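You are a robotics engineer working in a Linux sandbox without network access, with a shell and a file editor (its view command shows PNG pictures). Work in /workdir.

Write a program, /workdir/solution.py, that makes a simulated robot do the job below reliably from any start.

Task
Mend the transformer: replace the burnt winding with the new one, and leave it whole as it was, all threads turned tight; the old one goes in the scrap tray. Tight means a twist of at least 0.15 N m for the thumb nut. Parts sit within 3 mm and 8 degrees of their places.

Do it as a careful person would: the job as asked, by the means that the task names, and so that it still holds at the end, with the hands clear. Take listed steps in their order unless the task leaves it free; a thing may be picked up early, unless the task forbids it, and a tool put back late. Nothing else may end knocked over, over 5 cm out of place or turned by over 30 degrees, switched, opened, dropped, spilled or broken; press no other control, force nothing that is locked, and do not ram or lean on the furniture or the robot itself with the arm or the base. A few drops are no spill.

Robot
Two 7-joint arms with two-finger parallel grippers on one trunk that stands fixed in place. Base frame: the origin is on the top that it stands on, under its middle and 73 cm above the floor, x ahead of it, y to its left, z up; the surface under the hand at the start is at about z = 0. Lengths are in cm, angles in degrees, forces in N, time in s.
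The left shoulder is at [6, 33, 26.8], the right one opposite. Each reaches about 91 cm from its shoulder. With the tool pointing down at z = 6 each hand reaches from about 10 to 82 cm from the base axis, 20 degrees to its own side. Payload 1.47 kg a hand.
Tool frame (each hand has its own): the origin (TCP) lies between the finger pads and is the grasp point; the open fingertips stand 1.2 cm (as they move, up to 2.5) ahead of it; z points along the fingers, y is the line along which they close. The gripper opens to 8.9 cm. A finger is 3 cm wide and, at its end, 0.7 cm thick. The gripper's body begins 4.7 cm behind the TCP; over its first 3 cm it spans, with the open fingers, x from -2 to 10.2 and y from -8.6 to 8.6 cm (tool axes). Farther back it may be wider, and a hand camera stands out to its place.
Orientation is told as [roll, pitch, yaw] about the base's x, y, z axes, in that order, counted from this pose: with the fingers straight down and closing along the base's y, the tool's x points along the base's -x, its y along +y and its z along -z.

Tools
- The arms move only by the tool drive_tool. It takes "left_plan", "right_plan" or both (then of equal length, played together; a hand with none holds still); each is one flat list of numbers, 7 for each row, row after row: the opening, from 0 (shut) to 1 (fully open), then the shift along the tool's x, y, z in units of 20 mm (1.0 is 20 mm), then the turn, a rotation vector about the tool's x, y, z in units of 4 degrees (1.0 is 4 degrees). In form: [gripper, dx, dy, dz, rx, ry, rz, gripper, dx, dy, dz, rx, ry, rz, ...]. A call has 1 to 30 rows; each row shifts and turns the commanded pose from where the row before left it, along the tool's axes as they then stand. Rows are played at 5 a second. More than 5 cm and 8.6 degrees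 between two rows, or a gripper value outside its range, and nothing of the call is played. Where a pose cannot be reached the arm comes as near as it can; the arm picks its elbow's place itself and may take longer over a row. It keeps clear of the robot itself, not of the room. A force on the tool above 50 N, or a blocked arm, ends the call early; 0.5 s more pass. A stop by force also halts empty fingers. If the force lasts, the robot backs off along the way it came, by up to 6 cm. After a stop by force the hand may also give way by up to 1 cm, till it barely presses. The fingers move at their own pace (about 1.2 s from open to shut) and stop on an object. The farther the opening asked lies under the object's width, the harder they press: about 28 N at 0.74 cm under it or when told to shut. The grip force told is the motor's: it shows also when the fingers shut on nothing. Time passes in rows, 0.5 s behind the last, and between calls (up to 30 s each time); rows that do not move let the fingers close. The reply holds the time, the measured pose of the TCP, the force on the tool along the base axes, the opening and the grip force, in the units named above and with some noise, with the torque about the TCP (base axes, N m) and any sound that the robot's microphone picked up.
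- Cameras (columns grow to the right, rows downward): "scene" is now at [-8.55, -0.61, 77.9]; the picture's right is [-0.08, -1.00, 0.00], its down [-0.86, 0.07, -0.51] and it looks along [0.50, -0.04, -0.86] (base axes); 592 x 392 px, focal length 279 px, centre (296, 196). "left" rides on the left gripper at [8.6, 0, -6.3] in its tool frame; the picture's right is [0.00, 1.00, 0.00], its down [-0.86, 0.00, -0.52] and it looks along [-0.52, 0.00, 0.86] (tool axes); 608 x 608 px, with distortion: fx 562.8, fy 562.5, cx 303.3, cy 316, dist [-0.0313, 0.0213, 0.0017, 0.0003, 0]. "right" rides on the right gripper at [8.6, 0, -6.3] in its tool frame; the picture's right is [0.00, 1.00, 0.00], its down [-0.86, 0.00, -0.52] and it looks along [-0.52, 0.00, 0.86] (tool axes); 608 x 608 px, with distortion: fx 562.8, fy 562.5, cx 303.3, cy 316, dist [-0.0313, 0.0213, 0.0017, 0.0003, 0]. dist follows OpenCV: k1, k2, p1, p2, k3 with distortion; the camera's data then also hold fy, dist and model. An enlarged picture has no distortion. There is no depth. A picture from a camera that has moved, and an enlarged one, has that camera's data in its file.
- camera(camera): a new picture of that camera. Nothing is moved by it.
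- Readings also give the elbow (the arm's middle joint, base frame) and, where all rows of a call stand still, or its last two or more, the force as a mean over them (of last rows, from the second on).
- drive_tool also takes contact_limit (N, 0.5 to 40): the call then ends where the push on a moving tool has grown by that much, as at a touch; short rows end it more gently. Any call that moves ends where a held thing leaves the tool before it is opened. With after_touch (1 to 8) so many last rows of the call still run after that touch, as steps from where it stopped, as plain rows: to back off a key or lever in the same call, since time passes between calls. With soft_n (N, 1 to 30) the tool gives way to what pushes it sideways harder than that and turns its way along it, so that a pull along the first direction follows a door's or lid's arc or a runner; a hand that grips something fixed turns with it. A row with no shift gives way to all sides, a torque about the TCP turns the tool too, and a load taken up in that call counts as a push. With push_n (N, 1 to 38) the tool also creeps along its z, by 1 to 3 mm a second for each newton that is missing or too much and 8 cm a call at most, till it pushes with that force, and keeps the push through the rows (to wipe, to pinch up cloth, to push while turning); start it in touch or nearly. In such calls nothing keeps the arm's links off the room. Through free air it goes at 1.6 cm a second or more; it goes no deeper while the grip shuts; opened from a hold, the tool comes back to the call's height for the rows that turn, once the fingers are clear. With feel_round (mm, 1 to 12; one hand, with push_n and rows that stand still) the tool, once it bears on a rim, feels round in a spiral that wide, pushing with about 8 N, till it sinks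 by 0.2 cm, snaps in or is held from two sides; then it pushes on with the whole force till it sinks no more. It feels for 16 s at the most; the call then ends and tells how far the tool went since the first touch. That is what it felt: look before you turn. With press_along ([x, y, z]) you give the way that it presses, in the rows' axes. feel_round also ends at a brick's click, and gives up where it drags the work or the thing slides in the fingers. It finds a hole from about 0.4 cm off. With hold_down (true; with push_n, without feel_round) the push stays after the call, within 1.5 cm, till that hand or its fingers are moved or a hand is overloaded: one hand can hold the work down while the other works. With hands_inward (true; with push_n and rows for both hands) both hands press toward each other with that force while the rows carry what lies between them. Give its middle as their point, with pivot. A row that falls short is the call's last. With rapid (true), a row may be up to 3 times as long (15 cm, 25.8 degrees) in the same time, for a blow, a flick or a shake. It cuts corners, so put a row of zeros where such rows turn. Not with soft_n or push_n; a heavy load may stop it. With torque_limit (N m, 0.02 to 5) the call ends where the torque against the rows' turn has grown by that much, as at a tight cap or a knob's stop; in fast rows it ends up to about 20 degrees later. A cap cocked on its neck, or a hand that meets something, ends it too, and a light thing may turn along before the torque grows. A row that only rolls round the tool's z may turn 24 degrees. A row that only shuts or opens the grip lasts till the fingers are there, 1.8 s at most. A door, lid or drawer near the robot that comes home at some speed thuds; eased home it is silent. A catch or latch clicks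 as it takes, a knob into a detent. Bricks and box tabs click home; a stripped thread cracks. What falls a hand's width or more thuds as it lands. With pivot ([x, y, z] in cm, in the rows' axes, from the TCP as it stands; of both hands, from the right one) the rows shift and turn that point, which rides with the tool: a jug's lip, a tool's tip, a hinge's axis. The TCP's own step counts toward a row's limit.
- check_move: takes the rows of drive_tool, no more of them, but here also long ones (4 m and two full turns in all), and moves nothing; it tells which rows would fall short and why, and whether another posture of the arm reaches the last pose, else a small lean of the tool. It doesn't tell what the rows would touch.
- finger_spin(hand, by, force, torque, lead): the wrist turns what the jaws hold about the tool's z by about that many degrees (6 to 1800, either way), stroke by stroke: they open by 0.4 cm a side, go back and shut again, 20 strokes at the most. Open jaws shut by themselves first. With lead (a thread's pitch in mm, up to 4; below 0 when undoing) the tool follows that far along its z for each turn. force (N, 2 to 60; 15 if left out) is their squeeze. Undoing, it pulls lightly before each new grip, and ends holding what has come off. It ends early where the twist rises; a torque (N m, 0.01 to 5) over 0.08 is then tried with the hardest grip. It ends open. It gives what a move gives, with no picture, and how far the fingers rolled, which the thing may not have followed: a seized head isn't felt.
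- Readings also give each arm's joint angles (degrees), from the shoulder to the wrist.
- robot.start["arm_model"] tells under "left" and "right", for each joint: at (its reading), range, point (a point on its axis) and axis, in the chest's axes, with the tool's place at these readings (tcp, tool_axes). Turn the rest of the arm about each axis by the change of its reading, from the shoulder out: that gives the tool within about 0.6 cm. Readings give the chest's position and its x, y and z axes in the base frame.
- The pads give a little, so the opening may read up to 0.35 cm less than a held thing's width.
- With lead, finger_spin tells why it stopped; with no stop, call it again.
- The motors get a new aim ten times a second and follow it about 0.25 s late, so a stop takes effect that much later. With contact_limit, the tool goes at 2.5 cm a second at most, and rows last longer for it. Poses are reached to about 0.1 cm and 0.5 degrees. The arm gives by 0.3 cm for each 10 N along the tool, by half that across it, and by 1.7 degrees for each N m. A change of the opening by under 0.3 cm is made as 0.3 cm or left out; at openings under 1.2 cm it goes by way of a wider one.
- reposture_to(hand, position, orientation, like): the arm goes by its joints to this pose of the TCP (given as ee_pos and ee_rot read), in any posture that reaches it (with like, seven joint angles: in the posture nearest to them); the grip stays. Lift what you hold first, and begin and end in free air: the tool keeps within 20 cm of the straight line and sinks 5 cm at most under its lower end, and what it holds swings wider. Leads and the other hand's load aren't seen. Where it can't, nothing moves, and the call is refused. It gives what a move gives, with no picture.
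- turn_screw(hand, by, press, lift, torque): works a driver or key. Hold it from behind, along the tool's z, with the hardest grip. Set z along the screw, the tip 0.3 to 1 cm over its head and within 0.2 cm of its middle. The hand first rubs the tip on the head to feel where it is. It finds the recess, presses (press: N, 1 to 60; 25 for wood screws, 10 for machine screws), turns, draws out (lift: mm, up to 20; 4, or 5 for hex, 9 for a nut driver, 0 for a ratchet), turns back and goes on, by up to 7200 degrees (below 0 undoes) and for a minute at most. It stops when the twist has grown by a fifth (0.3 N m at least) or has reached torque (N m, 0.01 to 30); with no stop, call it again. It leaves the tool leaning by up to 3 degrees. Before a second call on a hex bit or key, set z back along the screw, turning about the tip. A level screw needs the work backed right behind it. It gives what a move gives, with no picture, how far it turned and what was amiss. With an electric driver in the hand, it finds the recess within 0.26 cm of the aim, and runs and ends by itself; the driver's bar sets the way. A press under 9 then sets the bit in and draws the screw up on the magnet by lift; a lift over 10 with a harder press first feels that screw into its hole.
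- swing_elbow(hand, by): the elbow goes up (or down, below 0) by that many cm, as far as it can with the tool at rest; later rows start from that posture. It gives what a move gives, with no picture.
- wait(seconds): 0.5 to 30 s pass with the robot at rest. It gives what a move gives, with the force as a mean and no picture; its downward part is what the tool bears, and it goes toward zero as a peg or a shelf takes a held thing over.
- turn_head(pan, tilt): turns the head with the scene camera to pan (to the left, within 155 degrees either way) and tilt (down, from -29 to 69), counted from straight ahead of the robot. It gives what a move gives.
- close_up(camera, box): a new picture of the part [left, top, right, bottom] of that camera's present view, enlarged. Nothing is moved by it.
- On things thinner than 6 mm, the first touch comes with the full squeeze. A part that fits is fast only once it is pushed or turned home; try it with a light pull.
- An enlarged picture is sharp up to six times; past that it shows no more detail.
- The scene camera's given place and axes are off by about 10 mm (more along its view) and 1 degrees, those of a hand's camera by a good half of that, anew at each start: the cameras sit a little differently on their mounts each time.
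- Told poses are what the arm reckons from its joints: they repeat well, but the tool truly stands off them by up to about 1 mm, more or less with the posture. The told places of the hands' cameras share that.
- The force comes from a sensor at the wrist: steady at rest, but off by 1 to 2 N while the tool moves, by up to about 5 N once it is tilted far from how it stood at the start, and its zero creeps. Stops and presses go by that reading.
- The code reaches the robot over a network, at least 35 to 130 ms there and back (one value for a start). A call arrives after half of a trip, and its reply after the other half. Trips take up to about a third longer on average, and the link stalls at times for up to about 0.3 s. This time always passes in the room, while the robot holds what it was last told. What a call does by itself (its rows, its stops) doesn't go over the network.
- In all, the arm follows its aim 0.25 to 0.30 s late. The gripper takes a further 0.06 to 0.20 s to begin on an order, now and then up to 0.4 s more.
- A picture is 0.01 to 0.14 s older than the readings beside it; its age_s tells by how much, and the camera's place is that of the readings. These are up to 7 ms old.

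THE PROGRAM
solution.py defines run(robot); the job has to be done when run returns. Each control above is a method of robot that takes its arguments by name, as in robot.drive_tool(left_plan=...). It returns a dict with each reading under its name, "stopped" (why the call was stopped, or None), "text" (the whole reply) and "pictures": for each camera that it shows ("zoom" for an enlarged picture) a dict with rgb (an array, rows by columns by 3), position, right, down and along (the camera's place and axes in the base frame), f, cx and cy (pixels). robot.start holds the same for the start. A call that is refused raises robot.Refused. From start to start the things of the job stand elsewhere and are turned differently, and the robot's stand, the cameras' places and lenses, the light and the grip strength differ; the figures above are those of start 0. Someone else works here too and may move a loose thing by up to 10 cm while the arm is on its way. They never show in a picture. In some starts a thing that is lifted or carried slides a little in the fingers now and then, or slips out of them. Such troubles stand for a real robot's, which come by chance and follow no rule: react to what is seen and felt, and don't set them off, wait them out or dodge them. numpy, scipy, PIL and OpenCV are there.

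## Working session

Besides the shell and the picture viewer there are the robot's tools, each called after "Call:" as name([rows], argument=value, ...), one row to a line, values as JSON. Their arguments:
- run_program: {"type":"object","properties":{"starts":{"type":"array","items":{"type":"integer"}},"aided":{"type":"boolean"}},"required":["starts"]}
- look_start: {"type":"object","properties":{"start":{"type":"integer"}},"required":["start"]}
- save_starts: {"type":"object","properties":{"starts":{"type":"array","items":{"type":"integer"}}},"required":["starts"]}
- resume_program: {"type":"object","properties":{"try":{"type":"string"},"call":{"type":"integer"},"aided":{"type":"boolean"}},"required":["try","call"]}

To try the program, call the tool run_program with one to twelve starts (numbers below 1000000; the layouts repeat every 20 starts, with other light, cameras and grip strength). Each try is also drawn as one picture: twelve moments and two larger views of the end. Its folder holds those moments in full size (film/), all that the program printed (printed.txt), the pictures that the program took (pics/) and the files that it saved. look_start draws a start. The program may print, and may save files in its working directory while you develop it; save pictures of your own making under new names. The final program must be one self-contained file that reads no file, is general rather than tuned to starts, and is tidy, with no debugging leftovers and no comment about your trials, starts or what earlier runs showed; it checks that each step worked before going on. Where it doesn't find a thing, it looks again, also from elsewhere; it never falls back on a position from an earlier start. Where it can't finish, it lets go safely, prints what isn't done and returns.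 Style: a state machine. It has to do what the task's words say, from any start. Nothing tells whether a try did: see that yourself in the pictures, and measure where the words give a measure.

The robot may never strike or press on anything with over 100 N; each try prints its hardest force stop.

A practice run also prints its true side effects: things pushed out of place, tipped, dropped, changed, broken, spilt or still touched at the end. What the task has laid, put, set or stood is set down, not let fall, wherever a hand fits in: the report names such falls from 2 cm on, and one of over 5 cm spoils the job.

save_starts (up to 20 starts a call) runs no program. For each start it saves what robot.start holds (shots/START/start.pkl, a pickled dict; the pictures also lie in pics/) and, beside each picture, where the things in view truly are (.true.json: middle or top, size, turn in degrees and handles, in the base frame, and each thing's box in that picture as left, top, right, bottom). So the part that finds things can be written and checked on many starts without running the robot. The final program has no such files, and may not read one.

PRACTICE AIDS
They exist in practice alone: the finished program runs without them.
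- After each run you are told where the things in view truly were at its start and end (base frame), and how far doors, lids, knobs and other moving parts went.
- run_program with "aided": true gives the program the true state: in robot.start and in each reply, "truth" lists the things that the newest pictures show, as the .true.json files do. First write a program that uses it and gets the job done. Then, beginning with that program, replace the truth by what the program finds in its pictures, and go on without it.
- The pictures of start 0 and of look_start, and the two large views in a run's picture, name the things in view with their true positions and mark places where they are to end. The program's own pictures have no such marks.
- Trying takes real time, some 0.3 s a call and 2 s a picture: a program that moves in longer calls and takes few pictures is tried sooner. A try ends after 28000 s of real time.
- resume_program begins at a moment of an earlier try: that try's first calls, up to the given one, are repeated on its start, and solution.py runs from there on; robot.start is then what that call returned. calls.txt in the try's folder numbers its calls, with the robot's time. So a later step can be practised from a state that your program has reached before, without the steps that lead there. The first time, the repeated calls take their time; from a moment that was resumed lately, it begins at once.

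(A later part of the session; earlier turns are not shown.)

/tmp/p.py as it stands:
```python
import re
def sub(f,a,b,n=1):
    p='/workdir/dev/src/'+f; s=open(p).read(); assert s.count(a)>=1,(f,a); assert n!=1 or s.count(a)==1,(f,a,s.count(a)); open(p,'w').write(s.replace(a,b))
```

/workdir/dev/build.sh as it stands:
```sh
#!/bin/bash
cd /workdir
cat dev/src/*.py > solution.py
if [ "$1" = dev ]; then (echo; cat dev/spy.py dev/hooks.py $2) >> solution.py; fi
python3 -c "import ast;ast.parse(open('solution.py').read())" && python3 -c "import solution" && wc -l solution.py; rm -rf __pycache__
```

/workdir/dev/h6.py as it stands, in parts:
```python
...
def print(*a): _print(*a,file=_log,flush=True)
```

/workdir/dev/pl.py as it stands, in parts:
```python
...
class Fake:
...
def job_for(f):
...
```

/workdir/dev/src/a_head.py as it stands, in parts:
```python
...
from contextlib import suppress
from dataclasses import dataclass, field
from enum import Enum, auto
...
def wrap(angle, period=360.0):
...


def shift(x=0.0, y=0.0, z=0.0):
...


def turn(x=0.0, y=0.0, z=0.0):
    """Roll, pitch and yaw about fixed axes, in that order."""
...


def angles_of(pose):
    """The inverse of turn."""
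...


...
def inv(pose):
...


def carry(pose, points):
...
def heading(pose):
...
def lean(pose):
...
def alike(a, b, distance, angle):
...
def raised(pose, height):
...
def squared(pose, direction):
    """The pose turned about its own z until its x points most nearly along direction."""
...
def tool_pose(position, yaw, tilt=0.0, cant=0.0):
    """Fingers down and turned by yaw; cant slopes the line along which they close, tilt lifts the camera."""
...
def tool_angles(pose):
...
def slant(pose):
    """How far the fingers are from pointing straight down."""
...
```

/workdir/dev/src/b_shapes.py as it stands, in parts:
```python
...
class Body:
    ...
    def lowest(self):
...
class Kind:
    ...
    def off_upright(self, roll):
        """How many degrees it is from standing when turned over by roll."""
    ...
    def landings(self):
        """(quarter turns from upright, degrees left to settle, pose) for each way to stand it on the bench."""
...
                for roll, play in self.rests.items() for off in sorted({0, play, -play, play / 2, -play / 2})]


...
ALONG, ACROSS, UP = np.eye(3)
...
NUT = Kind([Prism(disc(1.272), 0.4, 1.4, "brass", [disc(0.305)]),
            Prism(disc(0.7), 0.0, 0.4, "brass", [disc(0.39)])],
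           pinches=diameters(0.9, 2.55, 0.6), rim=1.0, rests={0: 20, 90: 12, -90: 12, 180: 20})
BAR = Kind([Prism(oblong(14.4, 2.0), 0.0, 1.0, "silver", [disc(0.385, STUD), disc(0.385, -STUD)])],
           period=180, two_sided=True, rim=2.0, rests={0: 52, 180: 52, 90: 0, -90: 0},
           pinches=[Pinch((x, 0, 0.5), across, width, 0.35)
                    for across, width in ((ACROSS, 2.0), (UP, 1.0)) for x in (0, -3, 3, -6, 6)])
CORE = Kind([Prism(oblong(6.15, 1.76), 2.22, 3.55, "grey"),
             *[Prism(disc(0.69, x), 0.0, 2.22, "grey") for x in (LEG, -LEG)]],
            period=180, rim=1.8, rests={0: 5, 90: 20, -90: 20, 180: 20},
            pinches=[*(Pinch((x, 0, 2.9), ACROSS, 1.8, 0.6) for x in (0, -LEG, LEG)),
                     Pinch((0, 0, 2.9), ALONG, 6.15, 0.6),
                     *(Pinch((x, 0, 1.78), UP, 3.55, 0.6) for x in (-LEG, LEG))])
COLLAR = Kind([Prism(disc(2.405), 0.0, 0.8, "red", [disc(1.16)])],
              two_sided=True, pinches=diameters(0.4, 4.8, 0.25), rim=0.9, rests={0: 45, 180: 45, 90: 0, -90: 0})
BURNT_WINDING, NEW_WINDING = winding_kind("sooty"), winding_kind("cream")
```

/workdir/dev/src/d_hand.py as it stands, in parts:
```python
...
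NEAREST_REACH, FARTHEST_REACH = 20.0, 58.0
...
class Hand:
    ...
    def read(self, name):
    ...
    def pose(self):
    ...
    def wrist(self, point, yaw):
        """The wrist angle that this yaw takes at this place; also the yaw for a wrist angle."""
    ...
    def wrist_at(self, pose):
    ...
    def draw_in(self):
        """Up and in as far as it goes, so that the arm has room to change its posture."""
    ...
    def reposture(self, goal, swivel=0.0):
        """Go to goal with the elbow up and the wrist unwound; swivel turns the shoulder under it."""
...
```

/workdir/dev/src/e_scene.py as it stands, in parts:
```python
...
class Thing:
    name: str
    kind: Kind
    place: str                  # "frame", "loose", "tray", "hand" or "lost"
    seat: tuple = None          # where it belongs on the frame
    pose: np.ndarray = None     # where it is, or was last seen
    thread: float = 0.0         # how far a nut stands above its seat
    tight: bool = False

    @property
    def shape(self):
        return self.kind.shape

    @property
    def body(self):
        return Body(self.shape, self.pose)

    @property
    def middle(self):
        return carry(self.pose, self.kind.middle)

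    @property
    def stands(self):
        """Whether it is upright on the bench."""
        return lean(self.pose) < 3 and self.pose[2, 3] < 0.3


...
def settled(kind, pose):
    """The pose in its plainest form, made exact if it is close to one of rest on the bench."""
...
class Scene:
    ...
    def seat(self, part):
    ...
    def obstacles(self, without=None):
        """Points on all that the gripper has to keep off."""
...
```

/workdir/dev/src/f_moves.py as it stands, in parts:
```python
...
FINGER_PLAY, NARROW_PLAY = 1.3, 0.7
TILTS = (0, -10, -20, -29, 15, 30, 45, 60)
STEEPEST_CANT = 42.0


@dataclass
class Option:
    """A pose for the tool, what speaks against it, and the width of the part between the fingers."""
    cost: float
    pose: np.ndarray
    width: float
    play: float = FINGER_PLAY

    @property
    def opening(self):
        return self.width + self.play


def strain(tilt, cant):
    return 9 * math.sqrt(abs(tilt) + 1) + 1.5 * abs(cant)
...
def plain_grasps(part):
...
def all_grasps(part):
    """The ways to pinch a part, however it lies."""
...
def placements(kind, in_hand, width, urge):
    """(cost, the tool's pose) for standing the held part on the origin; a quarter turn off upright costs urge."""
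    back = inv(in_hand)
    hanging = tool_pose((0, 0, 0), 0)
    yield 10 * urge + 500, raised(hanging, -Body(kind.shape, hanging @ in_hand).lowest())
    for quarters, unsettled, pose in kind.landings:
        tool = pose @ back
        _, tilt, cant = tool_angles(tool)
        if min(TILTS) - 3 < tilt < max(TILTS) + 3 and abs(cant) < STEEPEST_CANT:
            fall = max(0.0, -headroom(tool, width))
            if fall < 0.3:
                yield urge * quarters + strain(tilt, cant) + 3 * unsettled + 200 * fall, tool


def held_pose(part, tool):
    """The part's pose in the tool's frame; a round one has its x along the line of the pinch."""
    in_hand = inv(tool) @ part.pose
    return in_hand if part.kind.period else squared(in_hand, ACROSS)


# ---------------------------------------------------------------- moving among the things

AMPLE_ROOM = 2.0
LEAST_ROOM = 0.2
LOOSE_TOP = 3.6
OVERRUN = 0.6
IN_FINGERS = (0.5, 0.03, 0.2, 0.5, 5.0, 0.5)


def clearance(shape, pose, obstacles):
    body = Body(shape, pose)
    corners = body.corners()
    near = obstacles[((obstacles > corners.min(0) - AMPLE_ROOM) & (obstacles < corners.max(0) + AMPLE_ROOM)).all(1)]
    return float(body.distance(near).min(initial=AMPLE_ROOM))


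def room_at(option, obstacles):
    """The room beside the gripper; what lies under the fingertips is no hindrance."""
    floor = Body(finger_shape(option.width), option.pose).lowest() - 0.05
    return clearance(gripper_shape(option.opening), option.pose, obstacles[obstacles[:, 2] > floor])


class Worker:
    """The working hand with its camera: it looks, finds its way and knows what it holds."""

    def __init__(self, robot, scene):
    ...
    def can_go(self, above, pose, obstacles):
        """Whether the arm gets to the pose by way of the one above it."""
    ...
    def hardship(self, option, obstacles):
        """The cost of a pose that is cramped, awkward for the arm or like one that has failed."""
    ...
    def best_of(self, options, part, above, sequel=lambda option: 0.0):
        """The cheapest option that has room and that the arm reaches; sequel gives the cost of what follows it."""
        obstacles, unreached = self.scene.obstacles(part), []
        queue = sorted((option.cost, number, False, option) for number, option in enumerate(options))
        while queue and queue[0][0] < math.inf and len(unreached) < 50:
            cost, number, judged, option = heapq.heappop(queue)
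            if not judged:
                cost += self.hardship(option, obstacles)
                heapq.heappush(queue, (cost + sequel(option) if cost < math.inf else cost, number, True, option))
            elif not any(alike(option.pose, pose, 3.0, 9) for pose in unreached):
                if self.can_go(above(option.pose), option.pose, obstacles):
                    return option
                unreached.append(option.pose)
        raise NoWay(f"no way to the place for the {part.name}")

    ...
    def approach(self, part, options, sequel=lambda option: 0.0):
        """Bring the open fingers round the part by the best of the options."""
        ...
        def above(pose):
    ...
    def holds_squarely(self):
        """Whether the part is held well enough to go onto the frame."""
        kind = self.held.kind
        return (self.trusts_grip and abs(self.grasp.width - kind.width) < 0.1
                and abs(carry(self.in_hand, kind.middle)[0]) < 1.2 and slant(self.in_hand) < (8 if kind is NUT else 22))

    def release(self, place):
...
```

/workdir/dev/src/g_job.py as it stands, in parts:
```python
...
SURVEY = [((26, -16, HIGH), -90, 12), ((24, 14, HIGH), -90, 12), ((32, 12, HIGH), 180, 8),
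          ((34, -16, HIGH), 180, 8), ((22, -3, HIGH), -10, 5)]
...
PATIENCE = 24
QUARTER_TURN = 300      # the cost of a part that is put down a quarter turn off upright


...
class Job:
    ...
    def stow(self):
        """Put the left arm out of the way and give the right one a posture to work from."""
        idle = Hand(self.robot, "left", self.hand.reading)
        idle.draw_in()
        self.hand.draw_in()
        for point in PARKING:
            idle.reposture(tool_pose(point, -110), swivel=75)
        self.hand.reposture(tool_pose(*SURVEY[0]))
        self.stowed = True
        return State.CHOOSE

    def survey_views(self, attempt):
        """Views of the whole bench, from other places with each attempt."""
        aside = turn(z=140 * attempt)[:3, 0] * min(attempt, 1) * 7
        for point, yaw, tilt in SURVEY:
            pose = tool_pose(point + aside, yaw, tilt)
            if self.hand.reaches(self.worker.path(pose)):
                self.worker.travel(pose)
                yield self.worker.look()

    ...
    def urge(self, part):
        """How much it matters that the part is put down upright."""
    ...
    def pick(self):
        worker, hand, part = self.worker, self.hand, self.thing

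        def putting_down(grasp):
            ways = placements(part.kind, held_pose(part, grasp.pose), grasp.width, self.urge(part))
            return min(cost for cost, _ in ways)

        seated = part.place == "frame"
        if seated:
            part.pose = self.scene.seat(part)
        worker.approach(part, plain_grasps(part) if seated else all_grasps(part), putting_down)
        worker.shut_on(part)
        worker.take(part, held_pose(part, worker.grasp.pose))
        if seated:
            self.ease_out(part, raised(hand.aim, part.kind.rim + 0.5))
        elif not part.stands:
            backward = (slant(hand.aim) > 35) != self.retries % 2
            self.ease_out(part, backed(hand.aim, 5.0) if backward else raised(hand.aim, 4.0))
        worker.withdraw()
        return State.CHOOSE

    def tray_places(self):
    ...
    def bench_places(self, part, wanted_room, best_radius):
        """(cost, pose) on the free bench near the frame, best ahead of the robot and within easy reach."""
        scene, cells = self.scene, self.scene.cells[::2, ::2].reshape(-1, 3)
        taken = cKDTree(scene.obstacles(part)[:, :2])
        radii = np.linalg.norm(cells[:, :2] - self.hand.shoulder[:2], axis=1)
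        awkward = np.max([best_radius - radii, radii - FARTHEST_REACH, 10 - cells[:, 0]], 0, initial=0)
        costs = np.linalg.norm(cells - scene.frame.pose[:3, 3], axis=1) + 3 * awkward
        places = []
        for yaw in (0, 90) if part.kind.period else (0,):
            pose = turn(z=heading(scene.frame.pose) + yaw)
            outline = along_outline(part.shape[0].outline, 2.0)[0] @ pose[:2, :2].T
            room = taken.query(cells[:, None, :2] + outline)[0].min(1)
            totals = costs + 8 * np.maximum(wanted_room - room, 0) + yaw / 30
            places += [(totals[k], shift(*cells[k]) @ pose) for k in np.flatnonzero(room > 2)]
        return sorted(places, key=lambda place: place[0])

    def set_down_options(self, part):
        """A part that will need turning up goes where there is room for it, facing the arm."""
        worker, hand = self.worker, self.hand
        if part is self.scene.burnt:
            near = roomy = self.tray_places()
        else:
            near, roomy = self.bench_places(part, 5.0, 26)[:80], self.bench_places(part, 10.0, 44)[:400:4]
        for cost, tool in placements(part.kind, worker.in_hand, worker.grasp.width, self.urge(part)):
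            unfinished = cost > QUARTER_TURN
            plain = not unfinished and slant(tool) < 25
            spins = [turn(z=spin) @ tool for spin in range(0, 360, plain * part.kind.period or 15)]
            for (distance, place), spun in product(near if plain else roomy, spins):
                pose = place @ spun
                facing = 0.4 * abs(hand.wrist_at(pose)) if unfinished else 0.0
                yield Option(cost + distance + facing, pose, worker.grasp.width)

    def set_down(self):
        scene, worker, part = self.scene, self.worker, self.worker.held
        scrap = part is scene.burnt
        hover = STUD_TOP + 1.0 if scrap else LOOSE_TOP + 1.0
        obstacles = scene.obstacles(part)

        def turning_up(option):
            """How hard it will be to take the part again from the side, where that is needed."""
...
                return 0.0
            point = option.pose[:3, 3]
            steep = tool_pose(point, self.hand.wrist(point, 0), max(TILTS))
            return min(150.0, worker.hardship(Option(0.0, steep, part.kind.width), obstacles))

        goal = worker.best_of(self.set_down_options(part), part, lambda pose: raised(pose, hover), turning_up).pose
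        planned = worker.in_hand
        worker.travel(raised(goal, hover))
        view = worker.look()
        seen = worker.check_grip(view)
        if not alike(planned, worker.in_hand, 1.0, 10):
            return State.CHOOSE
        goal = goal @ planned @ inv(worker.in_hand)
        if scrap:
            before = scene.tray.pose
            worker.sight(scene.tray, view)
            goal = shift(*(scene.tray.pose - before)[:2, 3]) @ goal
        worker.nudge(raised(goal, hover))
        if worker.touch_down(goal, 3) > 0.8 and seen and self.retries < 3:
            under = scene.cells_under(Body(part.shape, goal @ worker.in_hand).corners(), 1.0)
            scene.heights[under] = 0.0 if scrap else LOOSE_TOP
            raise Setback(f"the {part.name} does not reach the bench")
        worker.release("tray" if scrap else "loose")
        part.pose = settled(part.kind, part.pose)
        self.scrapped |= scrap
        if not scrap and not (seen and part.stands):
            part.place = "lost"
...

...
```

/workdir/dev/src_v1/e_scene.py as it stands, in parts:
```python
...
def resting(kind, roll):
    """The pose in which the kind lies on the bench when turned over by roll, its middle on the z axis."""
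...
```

```bash
cd /workdir; cat > /tmp/e.py <<'EOF'
exec(open('/tmp/p.py').read())
sub('a_head.py','from dataclasses import dataclass, field','from dataclasses import dataclass, field, replace')
sub('e_scene.py','''    tight: bool = False

''','''    tight: bool = False
    stops: list = field(default_factory=list)       # where it has been put down

''')
sub('f_moves.py','''STEEPEST_CANT = 42.0
''','''STEEPEST_CANT = 42.0
QUARTER_TURN = 300      # the cost of a part that is put down a quarter turn off upright
''')
sub('g_job.py','''QUARTER_TURN = 300      # the cost of a part that is put down a quarter turn off upright
''','')
sub('f_moves.py','''    return in_hand if part.kind.period else squared(in_hand, ACROSS)
''','''    return in_hand if part.kind.period else squared(in_hand, ACROSS)


def sits_squarely(kind, in_hand, width):
    """Whether a part that is held so can go onto the frame."""
    return (abs(width - kind.width) < 0.1 and abs(carry(in_hand, kind.middle)[0]) < 1.2
            and slant(in_hand) < (8 if kind is NUT else 22))


def work_left(part, grasp, urge):
    """The cost of putting the part down from that grasp, and of having to take it anew."""
    in_hand = held_pose(part, grasp.pose)
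    cost = min(cost for cost, _ in placements(part.kind, in_hand, grasp.width, urge))
    return cost if sits_squarely(part.kind, in_hand, grasp.width) else cost + urge / 3


@lru_cache(None)
def righting_grasps(kind, roll):
    """The few best ways to take up a part that lies on the origin, turned over by roll."""
    part, best = Thing("part", kind, "loose", pose=kind.resting(roll)), {}
    grasps = [replace(grasp, cost=grasp.cost + work_left(part, grasp, QUARTER_TURN))
              for grasp in all_grasps(part) if grasp.play == FINGER_PLAY]
    least = min(grasp.cost for grasp in grasps)
    for grasp in sorted(grasps, key=lambda grasp: grasp.cost):
        if grasp.cost < least + QUARTER_TURN / 3:
            best.setdefault(tuple(np.round(tool_angles(grasp.pose)[1:])), replace(grasp, cost=grasp.cost - least))
    return list(best.values())[:4]
''')
sub('f_moves.py','''        """Whether the part is held well enough to go onto the frame."""
        kind = self.held.kind
        return (self.trusts_grip and abs(self.grasp.width - kind.width) < 0.1
                and abs(carry(self.in_hand, kind.middle)[0]) < 1.2 and slant(self.in_hand) < (8 if kind is NUT else 22))
''','''        return self.trusts_grip and sits_squarely(self.held.kind, self.in_hand, self.grasp.width)
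''')
sub('g_job.py','''        worker, hand, part = self.worker, self.hand, self.thing

        def putting_down(grasp):
            ways = placements(part.kind, held_pose(part, grasp.pose), grasp.width, self.urge(part))
            return min(cost for cost, _ in ways)

        seated = part.place == "frame"
        if seated:
            part.pose = self.scene.seat(part)
        worker.approach(part, plain_grasps(part) if seated else all_grasps(part), putting_down)
''','''        worker, hand, part = self.worker, self.hand, self.thing
        seated = part.place == "frame"
        if seated:
            part.pose = self.scene.seat(part)
        elif not part.stands:
            self.go_home()
        worker.approach(part, plain_grasps(part) if seated else all_grasps(part),
                        lambda grasp: work_left(part, grasp, self.urge(part)))
''')
sub('g_job.py','''        costs = np.linalg.norm(cells - scene.frame.pose[:3, 3], axis=1) + 3 * awkward
''','''        tried = sum(np.linalg.norm(cells - stop, axis=1) < 7 for stop in part.stops)
        costs = np.linalg.norm(cells - scene.frame.pose[:3, 3], axis=1) + 3 * awkward + 20 * tried
''')
sub('g_job.py','''        """A part that will need turning up goes where there is room for it, facing the arm."""
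        worker, hand = self.worker, self.hand
''','''        """A part that is put down with a slanting hand or will need turning up goes where there is room."""
        worker = self.worker
''')
sub('g_job.py','''            unfinished = cost > QUARTER_TURN
            plain = not unfinished and slant(tool) < 25
''','''            plain = cost < QUARTER_TURN and slant(tool) < 25
''')
sub('g_job.py','''                pose = place @ spun
                facing = 0.4 * abs(hand.wrist_at(pose)) if unfinished else 0.0
                yield Option(cost + distance + facing, pose, worker.grasp.width)
''','''                yield Option(cost + distance, place @ spun, worker.grasp.width)

    def righting(self, kind, pose, obstacles):
        """How hard it will be to turn up a part that is let go at that pose."""
        roll = min(kind.rests, key=lambda roll: abs(wrap(roll - angles_of(pose)[0])) - kind.rests[roll])
        if kind is BURNT_WINDING or not kind.off_upright(roll):
            return 0.0
        place = shift(*carry(pose, kind.middle)[:2]) @ turn(z=heading(pose))
        return min(QUARTER_TURN, *(grasp.cost + self.worker.hardship(replace(grasp, pose=place @ grasp.pose), obstacles)
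                                   for grasp in righting_grasps(kind, roll)))
''')
sub('g_job.py','''        obstacles = scene.obstacles(part)

        def turning_up(option):
            """How hard it will be to take the part again from the side, where that is needed."""
            if scrap or part.kind.off_upright(lean(option.pose @ worker.in_hand)) < 55:
                return 0.0
            point = option.pose[:3, 3]
            steep = tool_pose(point, self.hand.wrist(point, 0), max(TILTS))
            return min(150.0, worker.hardship(Option(0.0, steep, part.kind.width), obstacles))

        goal = worker.best_of(self.set_down_options(part), part, lambda pose: raised(pose, hover), turning_up).pose
        planned = worker.in_hand
''','''        obstacles, planned = scene.obstacles(part), worker.in_hand
        goal = worker.best_of(self.set_down_options(part), part, lambda pose: raised(pose, hover),
                              lambda option: self.righting(part.kind, option.pose @ planned, obstacles)).pose
''')
sub('g_job.py','''        part.pose = settled(part.kind, part.pose)
''','''        part.pose = settled(part.kind, part.pose)
        part.stops.append(part.middle)
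''')
sub('g_job.py','''    def survey_views(self, attempt):''','''    def go_home(self):
        """Back to the posture from which the arm reaches the most."""
        self.hand.draw_in()
        self.hand.reposture(tool_pose(*SURVEY[0]))

    def survey_views(self, attempt):''')
sub('g_job.py','''            hand.draw_in()
            hand.reposture(tool_pose(*SURVEY[0]))
            if thing and''','''            self.go_home()
            if thing and''')
EOF
python3 /tmp/e.py; cat > /tmp/t.py <<'EOF'
exec(open('/workdir/dev/pl.py').read())
for n,k in dict(NUT=NUT,BAR=BAR,CORE=CORE,COLLAR=COLLAR,W=NEW_WINDING).items():
    for roll in k.rests:
        if k.off_upright(roll):
            t=time.time(); g=righting_grasps(k,roll); print(n,roll,'%.1fs'%(time.time()-t),[(round(x.cost),np.round(tool_angles(x.pose)).tolist(),x.width) for x in g])
for f in sorted(glob.glob('/workdir/runs/028_start19/s0[2-6]*set_down.pkl')):
    J=job_for(f); part=J.worker.held; w=J.worker; ob=J.scene.obstacles(part); t=time.time()
    o=w.best_of(J.set_down_options(part),part,lambda p:raised(p,4.6),lambda o:J.righting(part.kind,o.pose@w.in_hand,ob))
    print(f[-18:],'%.1fs'%(time.time()-t),o.pose[:3,3],np.round(tool_angles(o.pose)),round(o.cost),'wrist',round(J.hand.wrist_at(o.pose)),'lean',round(lean(o.pose@w.in_hand)),'hard',round(w.hardship(o,ob)),'next',round(J.righting(part.kind,o.pose@w.in_hand,ob)))
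EOF
python3 /tmp/t.py; cat /tmp/h.py
```

```text
NUT 90 0.1s [(0, [90.0, -20.0, 0.0], 2.55), (11, [-90.0, 60.0, 0.0], 2.55), (11, [90.0, -10.0, 0.0], 2.55), (21, [90.0, -29.0, 0.0], 2.55)]
NUT -90 0.1s [(0, [-90.0, -20.0, 0.0], 2.55), (11, [-90.0, -10.0, 0.0], 2.55), (11, [90.0, 60.0, 0.0], 2.55), (21, [-90.0, -29.0, 0.0], 2.55)]
NUT 180 0.2s [(0, [-90.0, 60.0, 0.0], 2.55)]
BAR 90 0.1s [(0, [-180.0, -0.0, 0.0], 1.0), (62, [-180.0, -10.0, 0.0], 1.0), (83, [-180.0, 15.0, 0.0], 1.0), (93, [-180.0, -20.0, 0.0], 1.0)]
BAR -90 0.1s [(0, [-0.0, -0.0, 0.0], 1.0), (62, [-0.0, -10.0, 0.0], 1.0), (83, [-0.0, 15.0, 0.0], 1.0), (93, [-0.0, -20.0, 0.0], 1.0)]
CORE 90 0.1s [(0, [90.0, -29.0, 0.0], 6.15), (4, [-90.0, 60.0, 0.0], 6.15)]
CORE -90 0.1s [(0, [-90.0, -29.0, 0.0], 6.15), (4, [90.0, 60.0, 0.0], 6.15)]
CORE 180 0.1s [(0, [-90.0, 60.0, 0.0], 6.15), (32, [90.0, -10.0, 0.0], 6.15)]
COLLAR 90 0.1s [(0, [-90.0, -29.0, 0.0], 4.8), (16, [-90.0, 60.0, 0.0], 4.8), (22, [-90.0, -29.0, 15.0], 4.8), (22, [-90.0, -29.0, -15.0], 4.8)]
COLLAR -90 0.1s [(0, [90.0, -29.0, 0.0], 4.8), (16, [-90.0, 60.0, 0.0], 4.8), (22, [-90.0, -29.0, -15.0], 4.8), (22, [90.0, -29.0, 15.0], 4.8)]
W 90 0.3s [(0, [-90.0, 60.0, 0.0], 5.2), (13, [-90.0, -29.0, 0.0], 5.2), (26, [-90.0, -20.0, 0.0], 5.2), (35, [-90.0, -29.0, 15.0], 5.2)]
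W -90 0.2s [(0, [-90.0, 60.0, 0.0], 5.2), (13, [-90.0, -29.0, 0.0], 5.2), (26, [-90.0, -20.0, 0.0], 5.2), (35, [-90.0, -29.0, -15.0], 5.2)]
s0212_set_down.pkl 0.4s [9.01 9.   2.79] [-105.   -0.   -0.] 26 wrist 11 lean 0 hard 3 next 0
s0251_set_down.pkl 2.2s [ 1.   17.    2.64] [-45.  -0.   0.] 675 wrist -39 lean 180 hard 2 next 31
s0282_set_down.pkl 2.4s [ 1.   17.    2.64] [-45.   0.  -0.] 670 wrist -39 lean 180 hard 3 next 32
s0309_set_down.pkl 2.3s [ 1.   17.    2.64] [-45.   0.   0.] 671 wrist -39 lean 180 hard 1 next 31
s0389_set_down.pkl 1.5s [ 7.4  16.08  2.99] [ 30. -18.   0.] 419 wrist -122 lean 102 hard 16 next 8
s0433_set_down.pkl 0.4s [ 9.   17.    3.16] [-150.    0.    0.] 353 wrist 57 lean 90 hard 1 next 7
s0468_set_down.pkl 1.9s [ 7.97 16.72  3.12] [-165.   30.   -0.] 394 wrist 73 lean 90 hard 15 next 10
s0500_set_down.pkl 2.0s [ 7.97 16.72  3.12] [-165.   30.    0.] 394 wrist 73 lean 90 hard 15 next 10
s0567_set_down.pkl 0.6s [ 9.   17.    3.41] [30.  0.  0.] 353 wrist -123 lean 90 hard 4 next 8
s0602_set_down.pkl 0.9s [ 9.   17.    3.16] [30.  0. -0.] 353 wrist -123 lean 90 hard 5 next 7
s0648_set_down.pkl 0.3s [9.   8.97 3.04] [-105.    1.   -0.] 28 wrist 11 lean 0 hard 0 next 0
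exec(open('/workdir/dev/vt.py').read())
ims=[]
for f in sys.argv[1:]:
    st=pickle.load(open(f,'rb')); H=st['heights'].astype(float)
    im=cv2.applyColorMap((np.clip(H/28,0,1)**0.5*255).astype(np.uint8)[::-1,::-1].copy(),cv2.COLORMAP_VIRIDIS)[...,::-1]
    im=cv2.resize(im,None,fx=5,fy=5,interpolation=cv2.INTER_NEAREST).copy()
    P=lambda x,y:(int((54.5-y)*5),int((74.5-x)*5))
    for x in range(-20,75,10): cv2.putText(im,str(x),P(x,54),0,0.35,(255,0,0))
    for y in range(-70,55,10): cv2.putText(im,str(y),P(-24,y),0,0.35,(255,0,0))
    for n,place,pose,*_ in st['things']:
        if pose is not None and place in('loose','tray'): cv2.circle(im,P(*pose[:2,3]),5,(255,255,255),1)
    ims.append(im)
show(ims,2)
```

```bash
cd /workdir; cat > /tmp/e.py <<'EOF'
exec(open('/tmp/p.py').read())
sub('b_shapes.py','''        """(quarter turns from upright, degrees left to settle, pose) for each way to stand it on the bench."""
        return [(self.off_upright(roll) / 90, abs(off), self.resting(roll + off))''','''        """(roll at rest, degrees left to settle, pose) for each way to stand it on the bench."""
        return [(roll, abs(off), self.resting(roll + off))''')
sub('f_moves.py','''    play: float = FINGER_PLAY

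''','''    play: float = FINGER_PLAY
    then: "Option" = None       # a grasp that has to follow

    @property
    def steps(self):
        return [self.then, self] if self.then else [self]

''')
sub('f_moves.py','''    """(cost, the tool's pose) for standing the held part on the origin; a quarter turn off upright costs urge."""
    back = inv(in_hand)
    hanging = tool_pose((0, 0, 0), 0)
    yield 10 * urge + 500, raised(hanging, -Body(kind.shape, hanging @ in_hand).lowest())
    for quarters, unsettled, pose in kind.landings:''','''    """(cost, the tool's pose, the part's roll) for putting it on the origin; a quarter turn off upright costs urge."""
    back = inv(in_hand)
    hanging = tool_pose((0, 0, 0), 0)
    yield 10 * urge + 500, raised(hanging, -Body(kind.shape, hanging @ in_hand).lowest()), 0
    for roll, unsettled, pose in kind.landings:''')
sub('f_moves.py','''                yield urge * quarters + strain(tilt, cant) + 3 * unsettled + 200 * fall, tool''',
'''                yield urge * kind.off_upright(roll) / 90 + strain(tilt, cant) + 3 * unsettled + 200 * fall, tool, roll''')
sub('f_moves.py','''    cost = min(cost for cost, _ in placements(''','''    cost = min(cost for cost, _, _ in placements(''')
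sub('f_moves.py','''        obstacles, unreached = self.scene.obstacles(part), []
        queue =''','''        obstacles, unreached = self.scene.obstacles(part), []

        def in_reach(pose):
            if any(alike(pose, other, 3 + len(unreached) / 6, 9 + len(unreached) / 3) for other in unreached):
                return False
            if not (reached := self.can_go(above(pose), pose, obstacles)):
                unreached.append(pose)
            return reached

        queue =''')
sub('f_moves.py','''                cost += self.hardship(option, obstacles)
''','''                cost += sum(self.hardship(step, obstacles) for step in option.steps)
''')
sub('f_moves.py','''            elif not any(alike(option.pose, pose, 3.0, 9) for pose in unreached):
                if self.can_go(above(option.pose), option.pose, obstacles):
                    return option
                unreached.append(option.pose)
''','''            elif all(in_reach(step.pose) for step in option.steps):
                return option
''')
s=open('/workdir/dev/src/g_job.py').read()
a=s.index('    def set_down_options('); b=s.index('    def set_down(self)')
s=s[:a]+'''    def set_down_options(self, part):
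        """A part that will need turning up goes where the hand can then take it from the side."""
        kind, width, scrap = part.kind, self.worker.grasp.width, part is self.scene.burnt
        near = self.tray_places() if scrap else self.bench_places(part, 5.0, 26)[:80]
        roomy = near if scrap else self.bench_places(part, 10.0, 44)[:600:5]
        for cost, tool, roll in placements(kind, self.worker.in_hand, width, self.urge(part)):
            plain = not kind.off_upright(roll) and slant(tool) < 25
            follow = righting_grasps(kind, roll) if kind.off_upright(roll) and not scrap and self.retries < 2 else []
            spins = [turn(z=spin) for spin in range(0, 360, plain * kind.period or 15)]
            for (distance, place), spin in product(near if plain else roomy, spins):
                option = Option(cost + distance, place @ spin @ tool, width)
                if not follow:
                    yield option
                for grasp in follow:
                    then = replace(grasp, pose=place @ spin @ grasp.pose)
                    if abs(self.hand.wrist_at(then.pose)) < 50:
                        yield replace(option, cost=option.cost + grasp.cost, then=then)

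'''+s[b:]
open('/workdir/dev/src/g_job.py','w').write(s)
sub('g_job.py','''        obstacles, planned = scene.obstacles(part), worker.in_hand
        goal = worker.best_of(self.set_down_options(part), part, lambda pose: raised(pose, hover),
                              lambda option: self.righting(part.kind, option.pose @ planned, obstacles)).pose
''','''        goal = worker.best_of(self.set_down_options(part), part, lambda pose: raised(pose, hover)).pose
        planned = worker.in_hand
''')
sub('g_job.py','''radii - FARTHEST_REACH, 10 - cells[:, 0]]''','''radii - FARTHEST_REACH, 2 * wanted_room - cells[:, 0]]''')
EOF
python3 /tmp/e.py; cat > /tmp/t.py <<'EOF'
exec(open('/workdir/dev/pl.py').read())
for f in sorted(glob.glob('/workdir/runs/028_start19/s0[2-6]*set_down.pkl')):
    J=job_for(f); part=J.worker.held; w=J.worker; ob=J.scene.obstacles(part); t=time.time()
    o=w.best_of(J.set_down_options(part),part,lambda p:raised(p,4.6))
    print(f[-18:],'%.1fs'%(time.time()-t),o.pose[:3,3],np.round(tool_angles(o.pose)),round(o.cost),'wrist',round(J.hand.wrist_at(o.pose)),'lean',round(lean(o.pose@w.in_hand)),'hard',round(w.hardship(o,ob)),'next',o.then and (np.round(tool_angles(o.then.pose)),round(J.hand.wrist_at(o.then.pose)),round(w.hardship(o.then,ob))))
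EOF
python3 /tmp/t.py; python3 /tmp/h.py runs/028_start19/s0251_set_down.pkl runs/028_start19/s0602_set_down.pkl
```

```text
s0212_set_down.pkl 0.4s [9.01 9.   2.79] [-105.   -0.   -0.] 26 wrist 11 lean 0 hard 3 next None
s0251_set_down.pkl 2.4s [ 33.   -39.     2.64] [120.  -0.   0.] 712 wrist 48 lean 180 hard 3 next (array([120.,  60.,   0.]), 49, 20)
s0282_set_down.pkl 2.4s [ 5.   17.    2.64] [-60.   0.  -0.] 693 wrist -29 lean 180 hard 9 next (array([-60.,  60.,   0.]), -29, 34)
s0309_set_down.pkl 4.1s [ 1.   19.    2.64] [-45.   0.   0.] 718 wrist -39 lean 180 hard 7 next (array([-45.,  60.,   0.]), -40, 32)
s0389_set_down.pkl 3.5s [13.4  16.08  2.99] [ 30. -18.   0.] 455 wrist -128 lean 102 hard 25 next (array([-150.,  -20.,    0.]), 49, 10)
s0433_set_down.pkl 1.5s [ 9.   17.    3.16] [-135.    0.    0.] 383 wrist 42 lean 90 hard 1 next (array([-135.,  -20.,    0.]), 41, 10)
s0468_set_down.pkl 4.7s [14.07 16.47  3.12] [-150.   30.   -0.] 430 wrist 51 lean 90 hard 13 next (array([-150.,  -20.,    0.]), 49, 10)
s0500_set_down.pkl 4.3s [14.07 16.47  3.12] [-150.   30.    0.] 430 wrist 51 lean 90 hard 13 next (array([-150.,  -20.,    0.]), 49, 10)
s0567_set_down.pkl 1.7s [15.   17.    3.41] [30.  0.  0.] 389 wrist -130 lean 90 hard 8 next (array([-150.,  -20.,    0.]), 49, 10)
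s0602_set_down.pkl 1.0s [ 51.   -43.     3.16] [165.   0.  -0.] 376 wrist 3 lean 90 hard 1 next (array([165.,  60.,   0.]), 3, 2)
s0648_set_down.pkl 0.3s [9.   8.97 3.04] [-105.    1.   -0.] 28 wrist 11 lean 0 hard 0 next None
```

View /tmp/z.png

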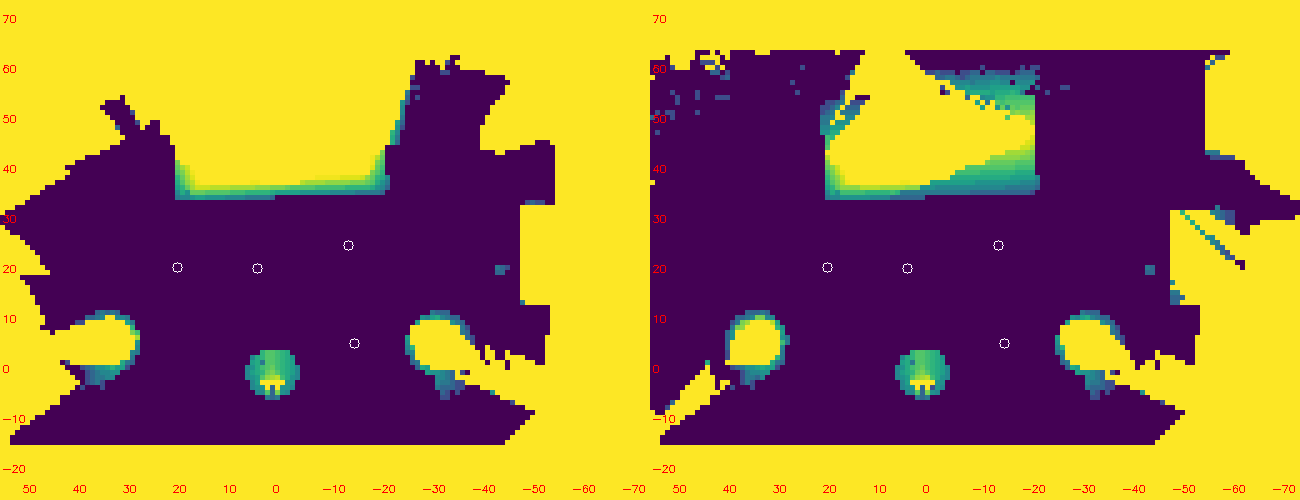

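```bash
cd /workdir; dev/build.sh dev
```

```text
2047 solution.py
```

Call:
run_program(starts=[46,48,49,50,51,52,55,57], aided=true)

```text
start 46: the program ran to its end; ended at 913 s after 588 calls; force stops 0; side effects: none; picture: runs/029_start46/film.png
truly, at the start (base frame, cm): copper coil middle [25.8, 15.2, 5.1], turned -90.0 degrees; new winding middle [19.4, -5.6, 1.7], turned 9.0 degrees; red insulating collar middle [25.8, 10.8, 6.3], turned -90.0 degrees; upper ferrite core middle [25.8, 13.0, 6.8], turned -90.0 degrees; clamp bar middle [25.8, 13.0, 9.1], turned -90.0 degrees; thumb nut middle [25.8, 19.0, 10.3], turned -90.0 degrees; thumb nut middle [25.8, 7.0, 10.3], turned -90.0 degrees; burnt winding middle [25.8, 10.8, 5.1], turned -90.0 degrees; scrap top [23.1, -16.6, 0.4], turned -79.0 degrees; leaflet middle [49.4, 12.3, 13.3], turned -78.0 degrees; transformer frame middle [25.8, 13.0, 5.3], turned -90.0 degrees
truly, at the end (base frame, cm): burnt winding middle [23.1, -16.8, 2.1], turned -47.0 degrees; scrap top [23.1, -16.6, 0.4], turned -79.0 degrees; scrap tray middle [23.1, -16.6, 1.3], turned -79.0 degrees; white top cap middle [25.8, -35.0, 0.9], turned 90.0 degrees; green valve middle [31.6, -42.0, 5.4], turned -45.0 degrees; red valve middle [25.0, -42.0, 4.6], turned -130.0 degrees; black valve middle [34.8, -48.0, 6.3], turned -105.0 degrees; red valve middle [28.3, -48.0, 4.6], turned -80.0 degrees; red valve middle [21.8, -48.0, 4.6], turned -65.0 degrees

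start 48: the program ran to its end; ended at 886 s after 586 calls; force stops 0; side effects: none; picture: runs/029_start48/film.png
truly, at the start (base frame, cm): copper coil middle [30.8, 10.2, 5.1], turned -90.0 degrees; new winding middle [12.9, -1.8, 1.7], turned -132.0 degrees; red insulating collar middle [30.8, 5.8, 6.3], turned -90.0 degrees; upper ferrite core middle [30.8, 8.0, 6.8], turned -90.0 degrees; clamp bar middle [30.8, 8.0, 9.1], turned -90.0 degrees; thumb nut middle [30.8, 14.0, 10.3], turned -90.0 degrees; thumb nut middle [30.8, 2.0, 10.3], turned -90.0 degrees; burnt winding middle [30.8, 5.8, 5.1], turned -90.0 degrees; scrap top [33.8, -15.6, 0.4], turned -120.0 degrees; leaflet middle [60.5, 9.3, 13.3], turned -87.0 degrees; transformer frame middle [30.8, 8.0, 5.3], turned -90.0 degrees; scrap tray middle [33.8, -15.6, 1.3], turned -120.0 degrees
truly, at the end (base frame, cm): copper coil middle [30.7, 10.2, 5.1], turned -90.0 degrees; new winding middle [30.7, 5.8, 5.1], turned -109.0 degrees; red insulating collar middle [30.7, 5.8, 6.3], turned -83.0 degrees; clamp bar middle [30.7, 8.0, 9.1], turned -90.0 degrees; thumb nut middle [30.7, 14.0, 10.3], turned -156.0 degrees; thumb nut middle [30.6, 2.0, 10.3], turned -97.0 degrees; burnt winding middle [33.9, -15.8, 2.1], turned -90.0 degrees; scrap top [33.8, -15.6, 0.4], turned -120.0 degrees; scrap tray middle [33.8, -15.6, 1.3], turned -120.0 degrees; transformer frame middle [30.6, 8.0, 5.3], turned -91.0 degrees; white top cap middle [30.8, -40.0, 0.9], turned 90.0 degrees; red valve middle [30.0, -47.0, 4.6], turned -130.0 degrees; green valve middle [36.6, -47.0, 5.4], turned -45.0 degrees

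start 49: the program ran to its end; ended at 885 s after 586 calls; force stops 0; side effects: none; picture: runs/029_start49/film.png
truly, at the start (base frame, cm): copper coil middle [30.8, 0.2, 5.1], turned -90.0 degrees; new winding middle [29.9, -20.3, 1.7], turned 72.0 degrees; red insulating collar middle [30.8, -4.2, 6.3], turned -90.0 degrees; upper ferrite core middle [30.8, -2.0, 6.8], turned -90.0 degrees; clamp bar middle [30.8, -2.0, 9.1], turned -90.0 degrees; thumb nut middle [30.8, 4.0, 10.3], turned -90.0 degrees; thumb nut middle [30.8, -8.0, 10.3], turned -90.0 degrees; burnt winding middle [30.8, -4.2, 5.1], turned -90.0 degrees; scrap top [33.1, -31.6, 0.4], turned -86.0 degrees; leaflet middle [55.6, -6.9, 13.3], turned -102.0 degrees; transformer frame middle [30.8, -2.0, 5.3], turned -90.0 degrees; scrap tray middle [33.1, -31.6, 1.3], turned -86.0 degrees; white top cap middle [30.8, -50.0, 0.9], turned 90.0 degrees
truly, at the end (base frame, cm): copper coil middle [30.7, 0.2, 5.1], turned -90.0 degrees; new winding middle [30.7, -4.2, 5.1], turned 76.0 degrees; red insulating collar middle [30.7, -4.2, 6.3], turned -89.0 degrees; upper ferrite core middle [30.7, -2.0, 6.8], turned -90.0 degrees; clamp bar middle [30.7, -1.9, 9.1], turned -90.0 degrees; thumb nut middle [30.7, 4.0, 10.3], turned -89.0 degrees; thumb nut middle [30.7, -8.0, 10.3], turned -77.0 degrees; burnt winding middle [33.0, -31.7, 2.1], turned -55.0 degrees; scrap top [33.1, -31.6, 0.4], turned -86.0 degrees; transformer frame middle [30.7, -2.0, 5.3], turned -90.0 degrees; scrap tray middle [33.1, -31.6, 1.3], turned -86.0 degrees; leaflet middle [55.6, -6.9, 13.3], turned -102.0 degrees

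start 50: the program ran to its end; ended at 869 s after 576 calls; force stops 0; side effects: none; picture: runs/029_start50/film.png
truly, at the start (base frame, cm): copper coil middle [25.8, 5.2, 5.1], turned -90.0 degrees; new winding middle [10.6, -11.9, 1.7], turned 85.0 degrees; red insulating collar middle [25.8, 0.8, 6.3], turned -90.0 degrees; upper ferrite core middle [25.8, 3.0, 6.8], turned -90.0 degrees; clamp bar middle [25.8, 3.0, 9.1], turned -90.0 degrees; thumb nut middle [25.8, 9.0, 10.3], turned -90.0 degrees; thumb nut middle [25.8, -3.0, 10.3], turned -90.0 degrees; burnt winding middle [25.8, 0.8, 5.1], turned -90.0 degrees; scrap top [28.3, -16.6, 0.4], turned -102.0 degrees; leaflet middle [52.3, 1.5, 13.3], turned -79.0 degrees; scrap tray middle [28.3, -16.6, 1.3], turned -102.0 degrees; transformer frame middle [25.8, 3.0, 5.3], turned -90.0 degrees; green valve middle [31.6, -52.0, 5.4], turned -45.0 degrees; white top cap middle [25.8, -45.0, 0.9], turned 90.0 degrees; red valve middle [25.0, -52.0, 4.6], turned -130.0 degrees; black valve middle [34.8, -58.0, 6.3], turned -105.0 degrees
truly, at the end (base frame, cm): copper coil middle [25.7, 5.1, 5.1], turned -90.0 degrees; new winding middle [25.7, 0.7, 5.1], turned 56.0 degrees; red insulating collar middle [25.7, 0.7, 6.3], turned -89.0 degrees; upper ferrite core middle [25.7, 3.0, 6.8], turned -90.0 degrees; clamp bar middle [25.7, 2.9, 9.1], turned -91.0 degrees; thumb nut middle [25.8, 8.9, 10.3], turned -103.0 degrees; thumb nut middle [25.7, -3.1, 10.3], turned 75.0 degrees; burnt winding middle [28.4, -16.6, 2.1], turned -69.0 degrees; scrap top [28.3, -16.6, 0.4], turned -102.0 degrees; scrap tray middle [28.3, -16.6, 1.3], turned -102.0 degrees; transformer frame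 middle [25.7, 2.9, 5.3], turned -90.0 degrees; leaflet middle [52.3, 1.5, 13.3], turned -79.0 degrees

start 51: the program ran to its end; ended at 904 s after 583 calls; force stops 0; side effects: none; picture: runs/029_start51/film.png
truly, at the start (base frame, cm): copper coil middle [30.8, 10.2, 5.1], turned -90.0 degrees; new winding middle [28.0, -10.9, 1.7], turned -21.0 degrees; red insulating collar middle [30.8, 5.8, 6.3], turned -90.0 degrees; upper ferrite core middle [30.8, 8.0, 6.8], turned -90.0 degrees; clamp bar middle [30.8, 8.0, 9.1], turned -90.0 degrees; thumb nut middle [30.8, 14.0, 10.3], turned -90.0 degrees; thumb nut middle [30.8, 2.0, 10.3], turned -90.0 degrees; burnt winding middle [30.8, 5.8, 5.1], turned -90.0 degrees; scrap top [13.7, -9.5, 0.4], turned -145.0 degrees; transformer frame middle [30.8, 8.0, 5.3], turned -90.0 degrees; leaflet middle [55.5, 15.1, 13.3], turned -86.0 degrees; scrap tray middle [13.7, -9.5, 1.3], turned -145.0 degrees
truly, at the end (base frame, cm): copper coil middle [30.8, 10.2, 5.1], turned -90.0 degrees; new winding middle [30.9, 5.8, 5.1], turned -115.0 degrees; red insulating collar middle [30.8, 5.8, 6.3], turned -89.0 degrees; upper ferrite core middle [30.8, 7.9, 6.8], turned -89.0 degrees; clamp bar middle [30.8, 8.1, 9.1], turned -90.0 degrees; thumb nut middle [30.8, 14.0, 10.3], turned -76.0 degrees; thumb nut middle [30.8, 2.0, 10.3], turned -79.0 degrees; burnt winding middle [13.7, -9.4, 2.1], turned -113.0 degrees; scrap top [13.7, -9.5, 0.4], turned -145.0 degrees; scrap tray middle [13.7, -9.5, 1.3], turned -145.0 degrees; transformer frame middle [30.8, 8.0, 5.3], turned -90.0 degrees; white top cap middle [30.8, -40.0, 0.9], turned 90.0 degrees; red valve middle [30.0, -47.0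, 4.6], turned -130.0 degrees; green valve middle [36.6, -47.0, 5.4], turned -45.0 degrees
pick: the new winding is not where it was

start 52: the program ran to its end; ended at 884 s after 583 calls; force stops 0; side effects: none; picture: runs/029_start52/film.png
truly, at the start (base frame, cm): copper coil middle [25.8, 10.2, 5.1], turned -90.0 degrees; new winding middle [19.5, -6.1, 1.7], turned 135.0 degrees; red insulating collar middle [25.8, 5.8, 6.3], turned -90.0 degrees; upper ferrite core middle [25.8, 8.0, 6.8], turned -90.0 degrees; clamp bar middle [25.8, 8.0, 9.1], turned -90.0 degrees; thumb nut middle [25.8, 14.0, 10.3], turned -90.0 degrees; thumb nut middle [25.8, 2.0, 10.3], turned -90.0 degrees; burnt winding middle [25.8, 5.8, 5.1], turned -90.0 degrees; scrap top [19.1, -18.8, 0.4], turned -83.0 degrees; leaflet middle [54.8, -1.0, 13.3], turned -88.0 degrees; transformer frame middle [25.8, 8.0, 5.3], turned -90.0 degrees; scrap tray middle [19.1, -18.8, 1.3], turned -83.0 degrees; white top cap middle [25.8, -40.0, 0.9], turned 90.0 degrees; green valve middle [31.6, -47.0, 5.4], turned -45.0 degrees
truly, at the end (base frame, cm): copper coil middle [25.6, 10.1, 5.1], turned -90.0 degrees; new winding middle [25.5, 5.8, 5.1], turned 100.0 degrees; red insulating collar middle [25.5, 5.8, 6.3], turned -162.0 degrees; upper ferrite core middle [25.6, 8.0, 6.8], turned -90.0 degrees; clamp bar middle [25.6, 8.0, 9.1], turned -91.0 degrees; thumb nut middle [25.6, 14.0, 10.3], turned -87.0 degrees; thumb nut middle [25.5, 2.0, 10.3], turned -75.0 degrees; burnt winding middle [19.0, -17.3, 2.1], turned -52.0 degrees; scrap top [19.1, -18.8, 0.4], turned -83.0 degrees; scrap tray middle [19.1, -18.8, 1.3], turned -83.0 degrees; transformer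 frame middle [25.6, 8.0, 5.3], turned -90.0 degrees; leaflet middle [54.8, -1.0, 13.3], turned -88.0 degrees; white top cap middle [25.8, -40.0, 0.9], turned 90.0 degrees; green valve middle [31.6, -47.0, 5.4], turned -45.0 degrees; red valve middle [25.0, -47.0, 4.6], turned -130.0 degrees

start 55: the program ran to its end; ended at 908 s after 576 calls; force stops 0; side effects: none; picture: runs/029_start55/film.png
truly, at the start (base frame, cm): copper coil middle [25.8, 5.2, 5.1], turned -90.0 degrees; new winding middle [11.3, -16.0, 1.7], turned 111.0 degrees; red insulating collar middle [25.8, 0.8, 6.3], turned -90.0 degrees; upper ferrite core middle [25.8, 3.0, 6.8], turned -90.0 degrees; clamp bar middle [25.8, 3.0, 9.1], turned -90.0 degrees; thumb nut middle [25.8, 9.0, 10.3], turned -90.0 degrees; thumb nut middle [25.8, -3.0, 10.3], turned -90.0 degrees; burnt winding middle [25.8, 0.8, 5.1], turned -90.0 degrees; scrap top [27.1, -21.2, 0.4], turned -52.0 degrees; leaflet middle [49.3, -2.2, 13.3], turned -90.0 degrees; scrap tray middle [27.1, -21.2, 1.3], turned -52.0 degrees; transformer frame middle [25.8, 3.0, 5.3], turned -90.0 degrees; white top cap middle [25.8, -45.0, 0.9], turned 90.0 degrees; green valve middle [31.6, -52.0, 5.4], turned -45.0 degrees; red valve middle [25.0, -52.0, 4.6], turned -130.0 degrees
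truly, at the end (base frame, cm): copper coil middle [25.5, 5.2, 5.1], turned -90.0 degrees; new winding middle [25.6, 0.8, 5.1], turned 103.0 degrees; red insulating collar middle [25.6, 0.8, 6.3], turned -86.0 degrees; upper ferrite core middle [25.6, 3.0, 6.8], turned -89.0 degrees; clamp bar middle [25.6, 3.0, 9.1], turned -90.0 degrees; thumb nut middle [25.6, 9.0, 10.3], turned -104.0 degrees; thumb nut middle [25.6, -3.0, 10.3], turned -104.0 degrees; burnt winding middle [27.2, -21.2, 2.1], turned 162.0 degrees; scrap top [27.1, -21.2, 0.4], turned -52.0 degrees; scrap tray middle [27.1, -21.2, 1.3], turned -52.0 degrees; leaflet middle [49.3, -2.2, 13.3], turned -90.0 degrees; transformer frame middle [25.6, 3.0, 5.3], turned -90.0 degrees

start 57: the program ran to its end; ended at 1069 s after 630 calls; force stops 0; side effects: none; picture: runs/029_start57/film.png
truly, at the start (base frame, cm): copper coil middle [20.8, 0.2, 5.1], turned -90.0 degrees; new winding middle [4.7, -13.1, 1.7], turned -177.0 degrees; red insulating collar middle [20.8, -4.2, 6.3], turned -90.0 degrees; upper ferrite core middle [20.8, -2.0, 6.8], turned -90.0 degrees; clamp bar middle [20.8, -2.0, 9.1], turned -90.0 degrees; thumb nut middle [20.8, 4.0, 10.3], turned -90.0 degrees; thumb nut middle [20.8, -8.0, 10.3], turned -90.0 degrees; burnt winding middle [20.8, -4.2, 5.1], turned -90.0 degrees; scrap top [25.9, -23.5, 0.4], turned 163.0 degrees; leaflet middle [47.8, 7.7, 13.3], turned -78.0 degrees; transformer frame middle [20.8, -2.0, 5.3], turned -90.0 degrees; scrap tray middle [25.9, -23.5, 1.3], turned 163.0 degrees
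truly, at the end (base frame, cm): copper coil middle [20.7, 0.2, 5.1], turned -90.0 degrees; new winding middle [20.7, -4.2, 5.1], turned -90.0 degrees; red insulating collar middle [20.7, -4.2, 6.3], turned -83.0 degrees; upper ferrite core middle [20.8, -2.0, 6.8], turned -90.0 degrees; clamp bar middle [20.7, -1.9, 9.1], turned -90.0 degrees; thumb nut middle [20.7, 4.0, 10.3], turned 177.0 degrees; thumb nut middle [20.7, -8.0, 10.3], turned -65.0 degrees; burnt winding middle [26.0, -23.6, 2.1], turned -167.0 degrees; scrap top [26.0, -23.5, 0.4], turned 163.0 degrees; scrap tray middle [26.0, -23.5, 1.3], turned 163.0 degrees; transformer frame middle [20.7, -2.0, 5.3], turned -90.0 degrees; leaflet middle [47.8, 7.7, 13.3], turned -78.0 degrees
pick: the fingers did not get the second thumb nut
pick: the second thumb nut is not where it was
```

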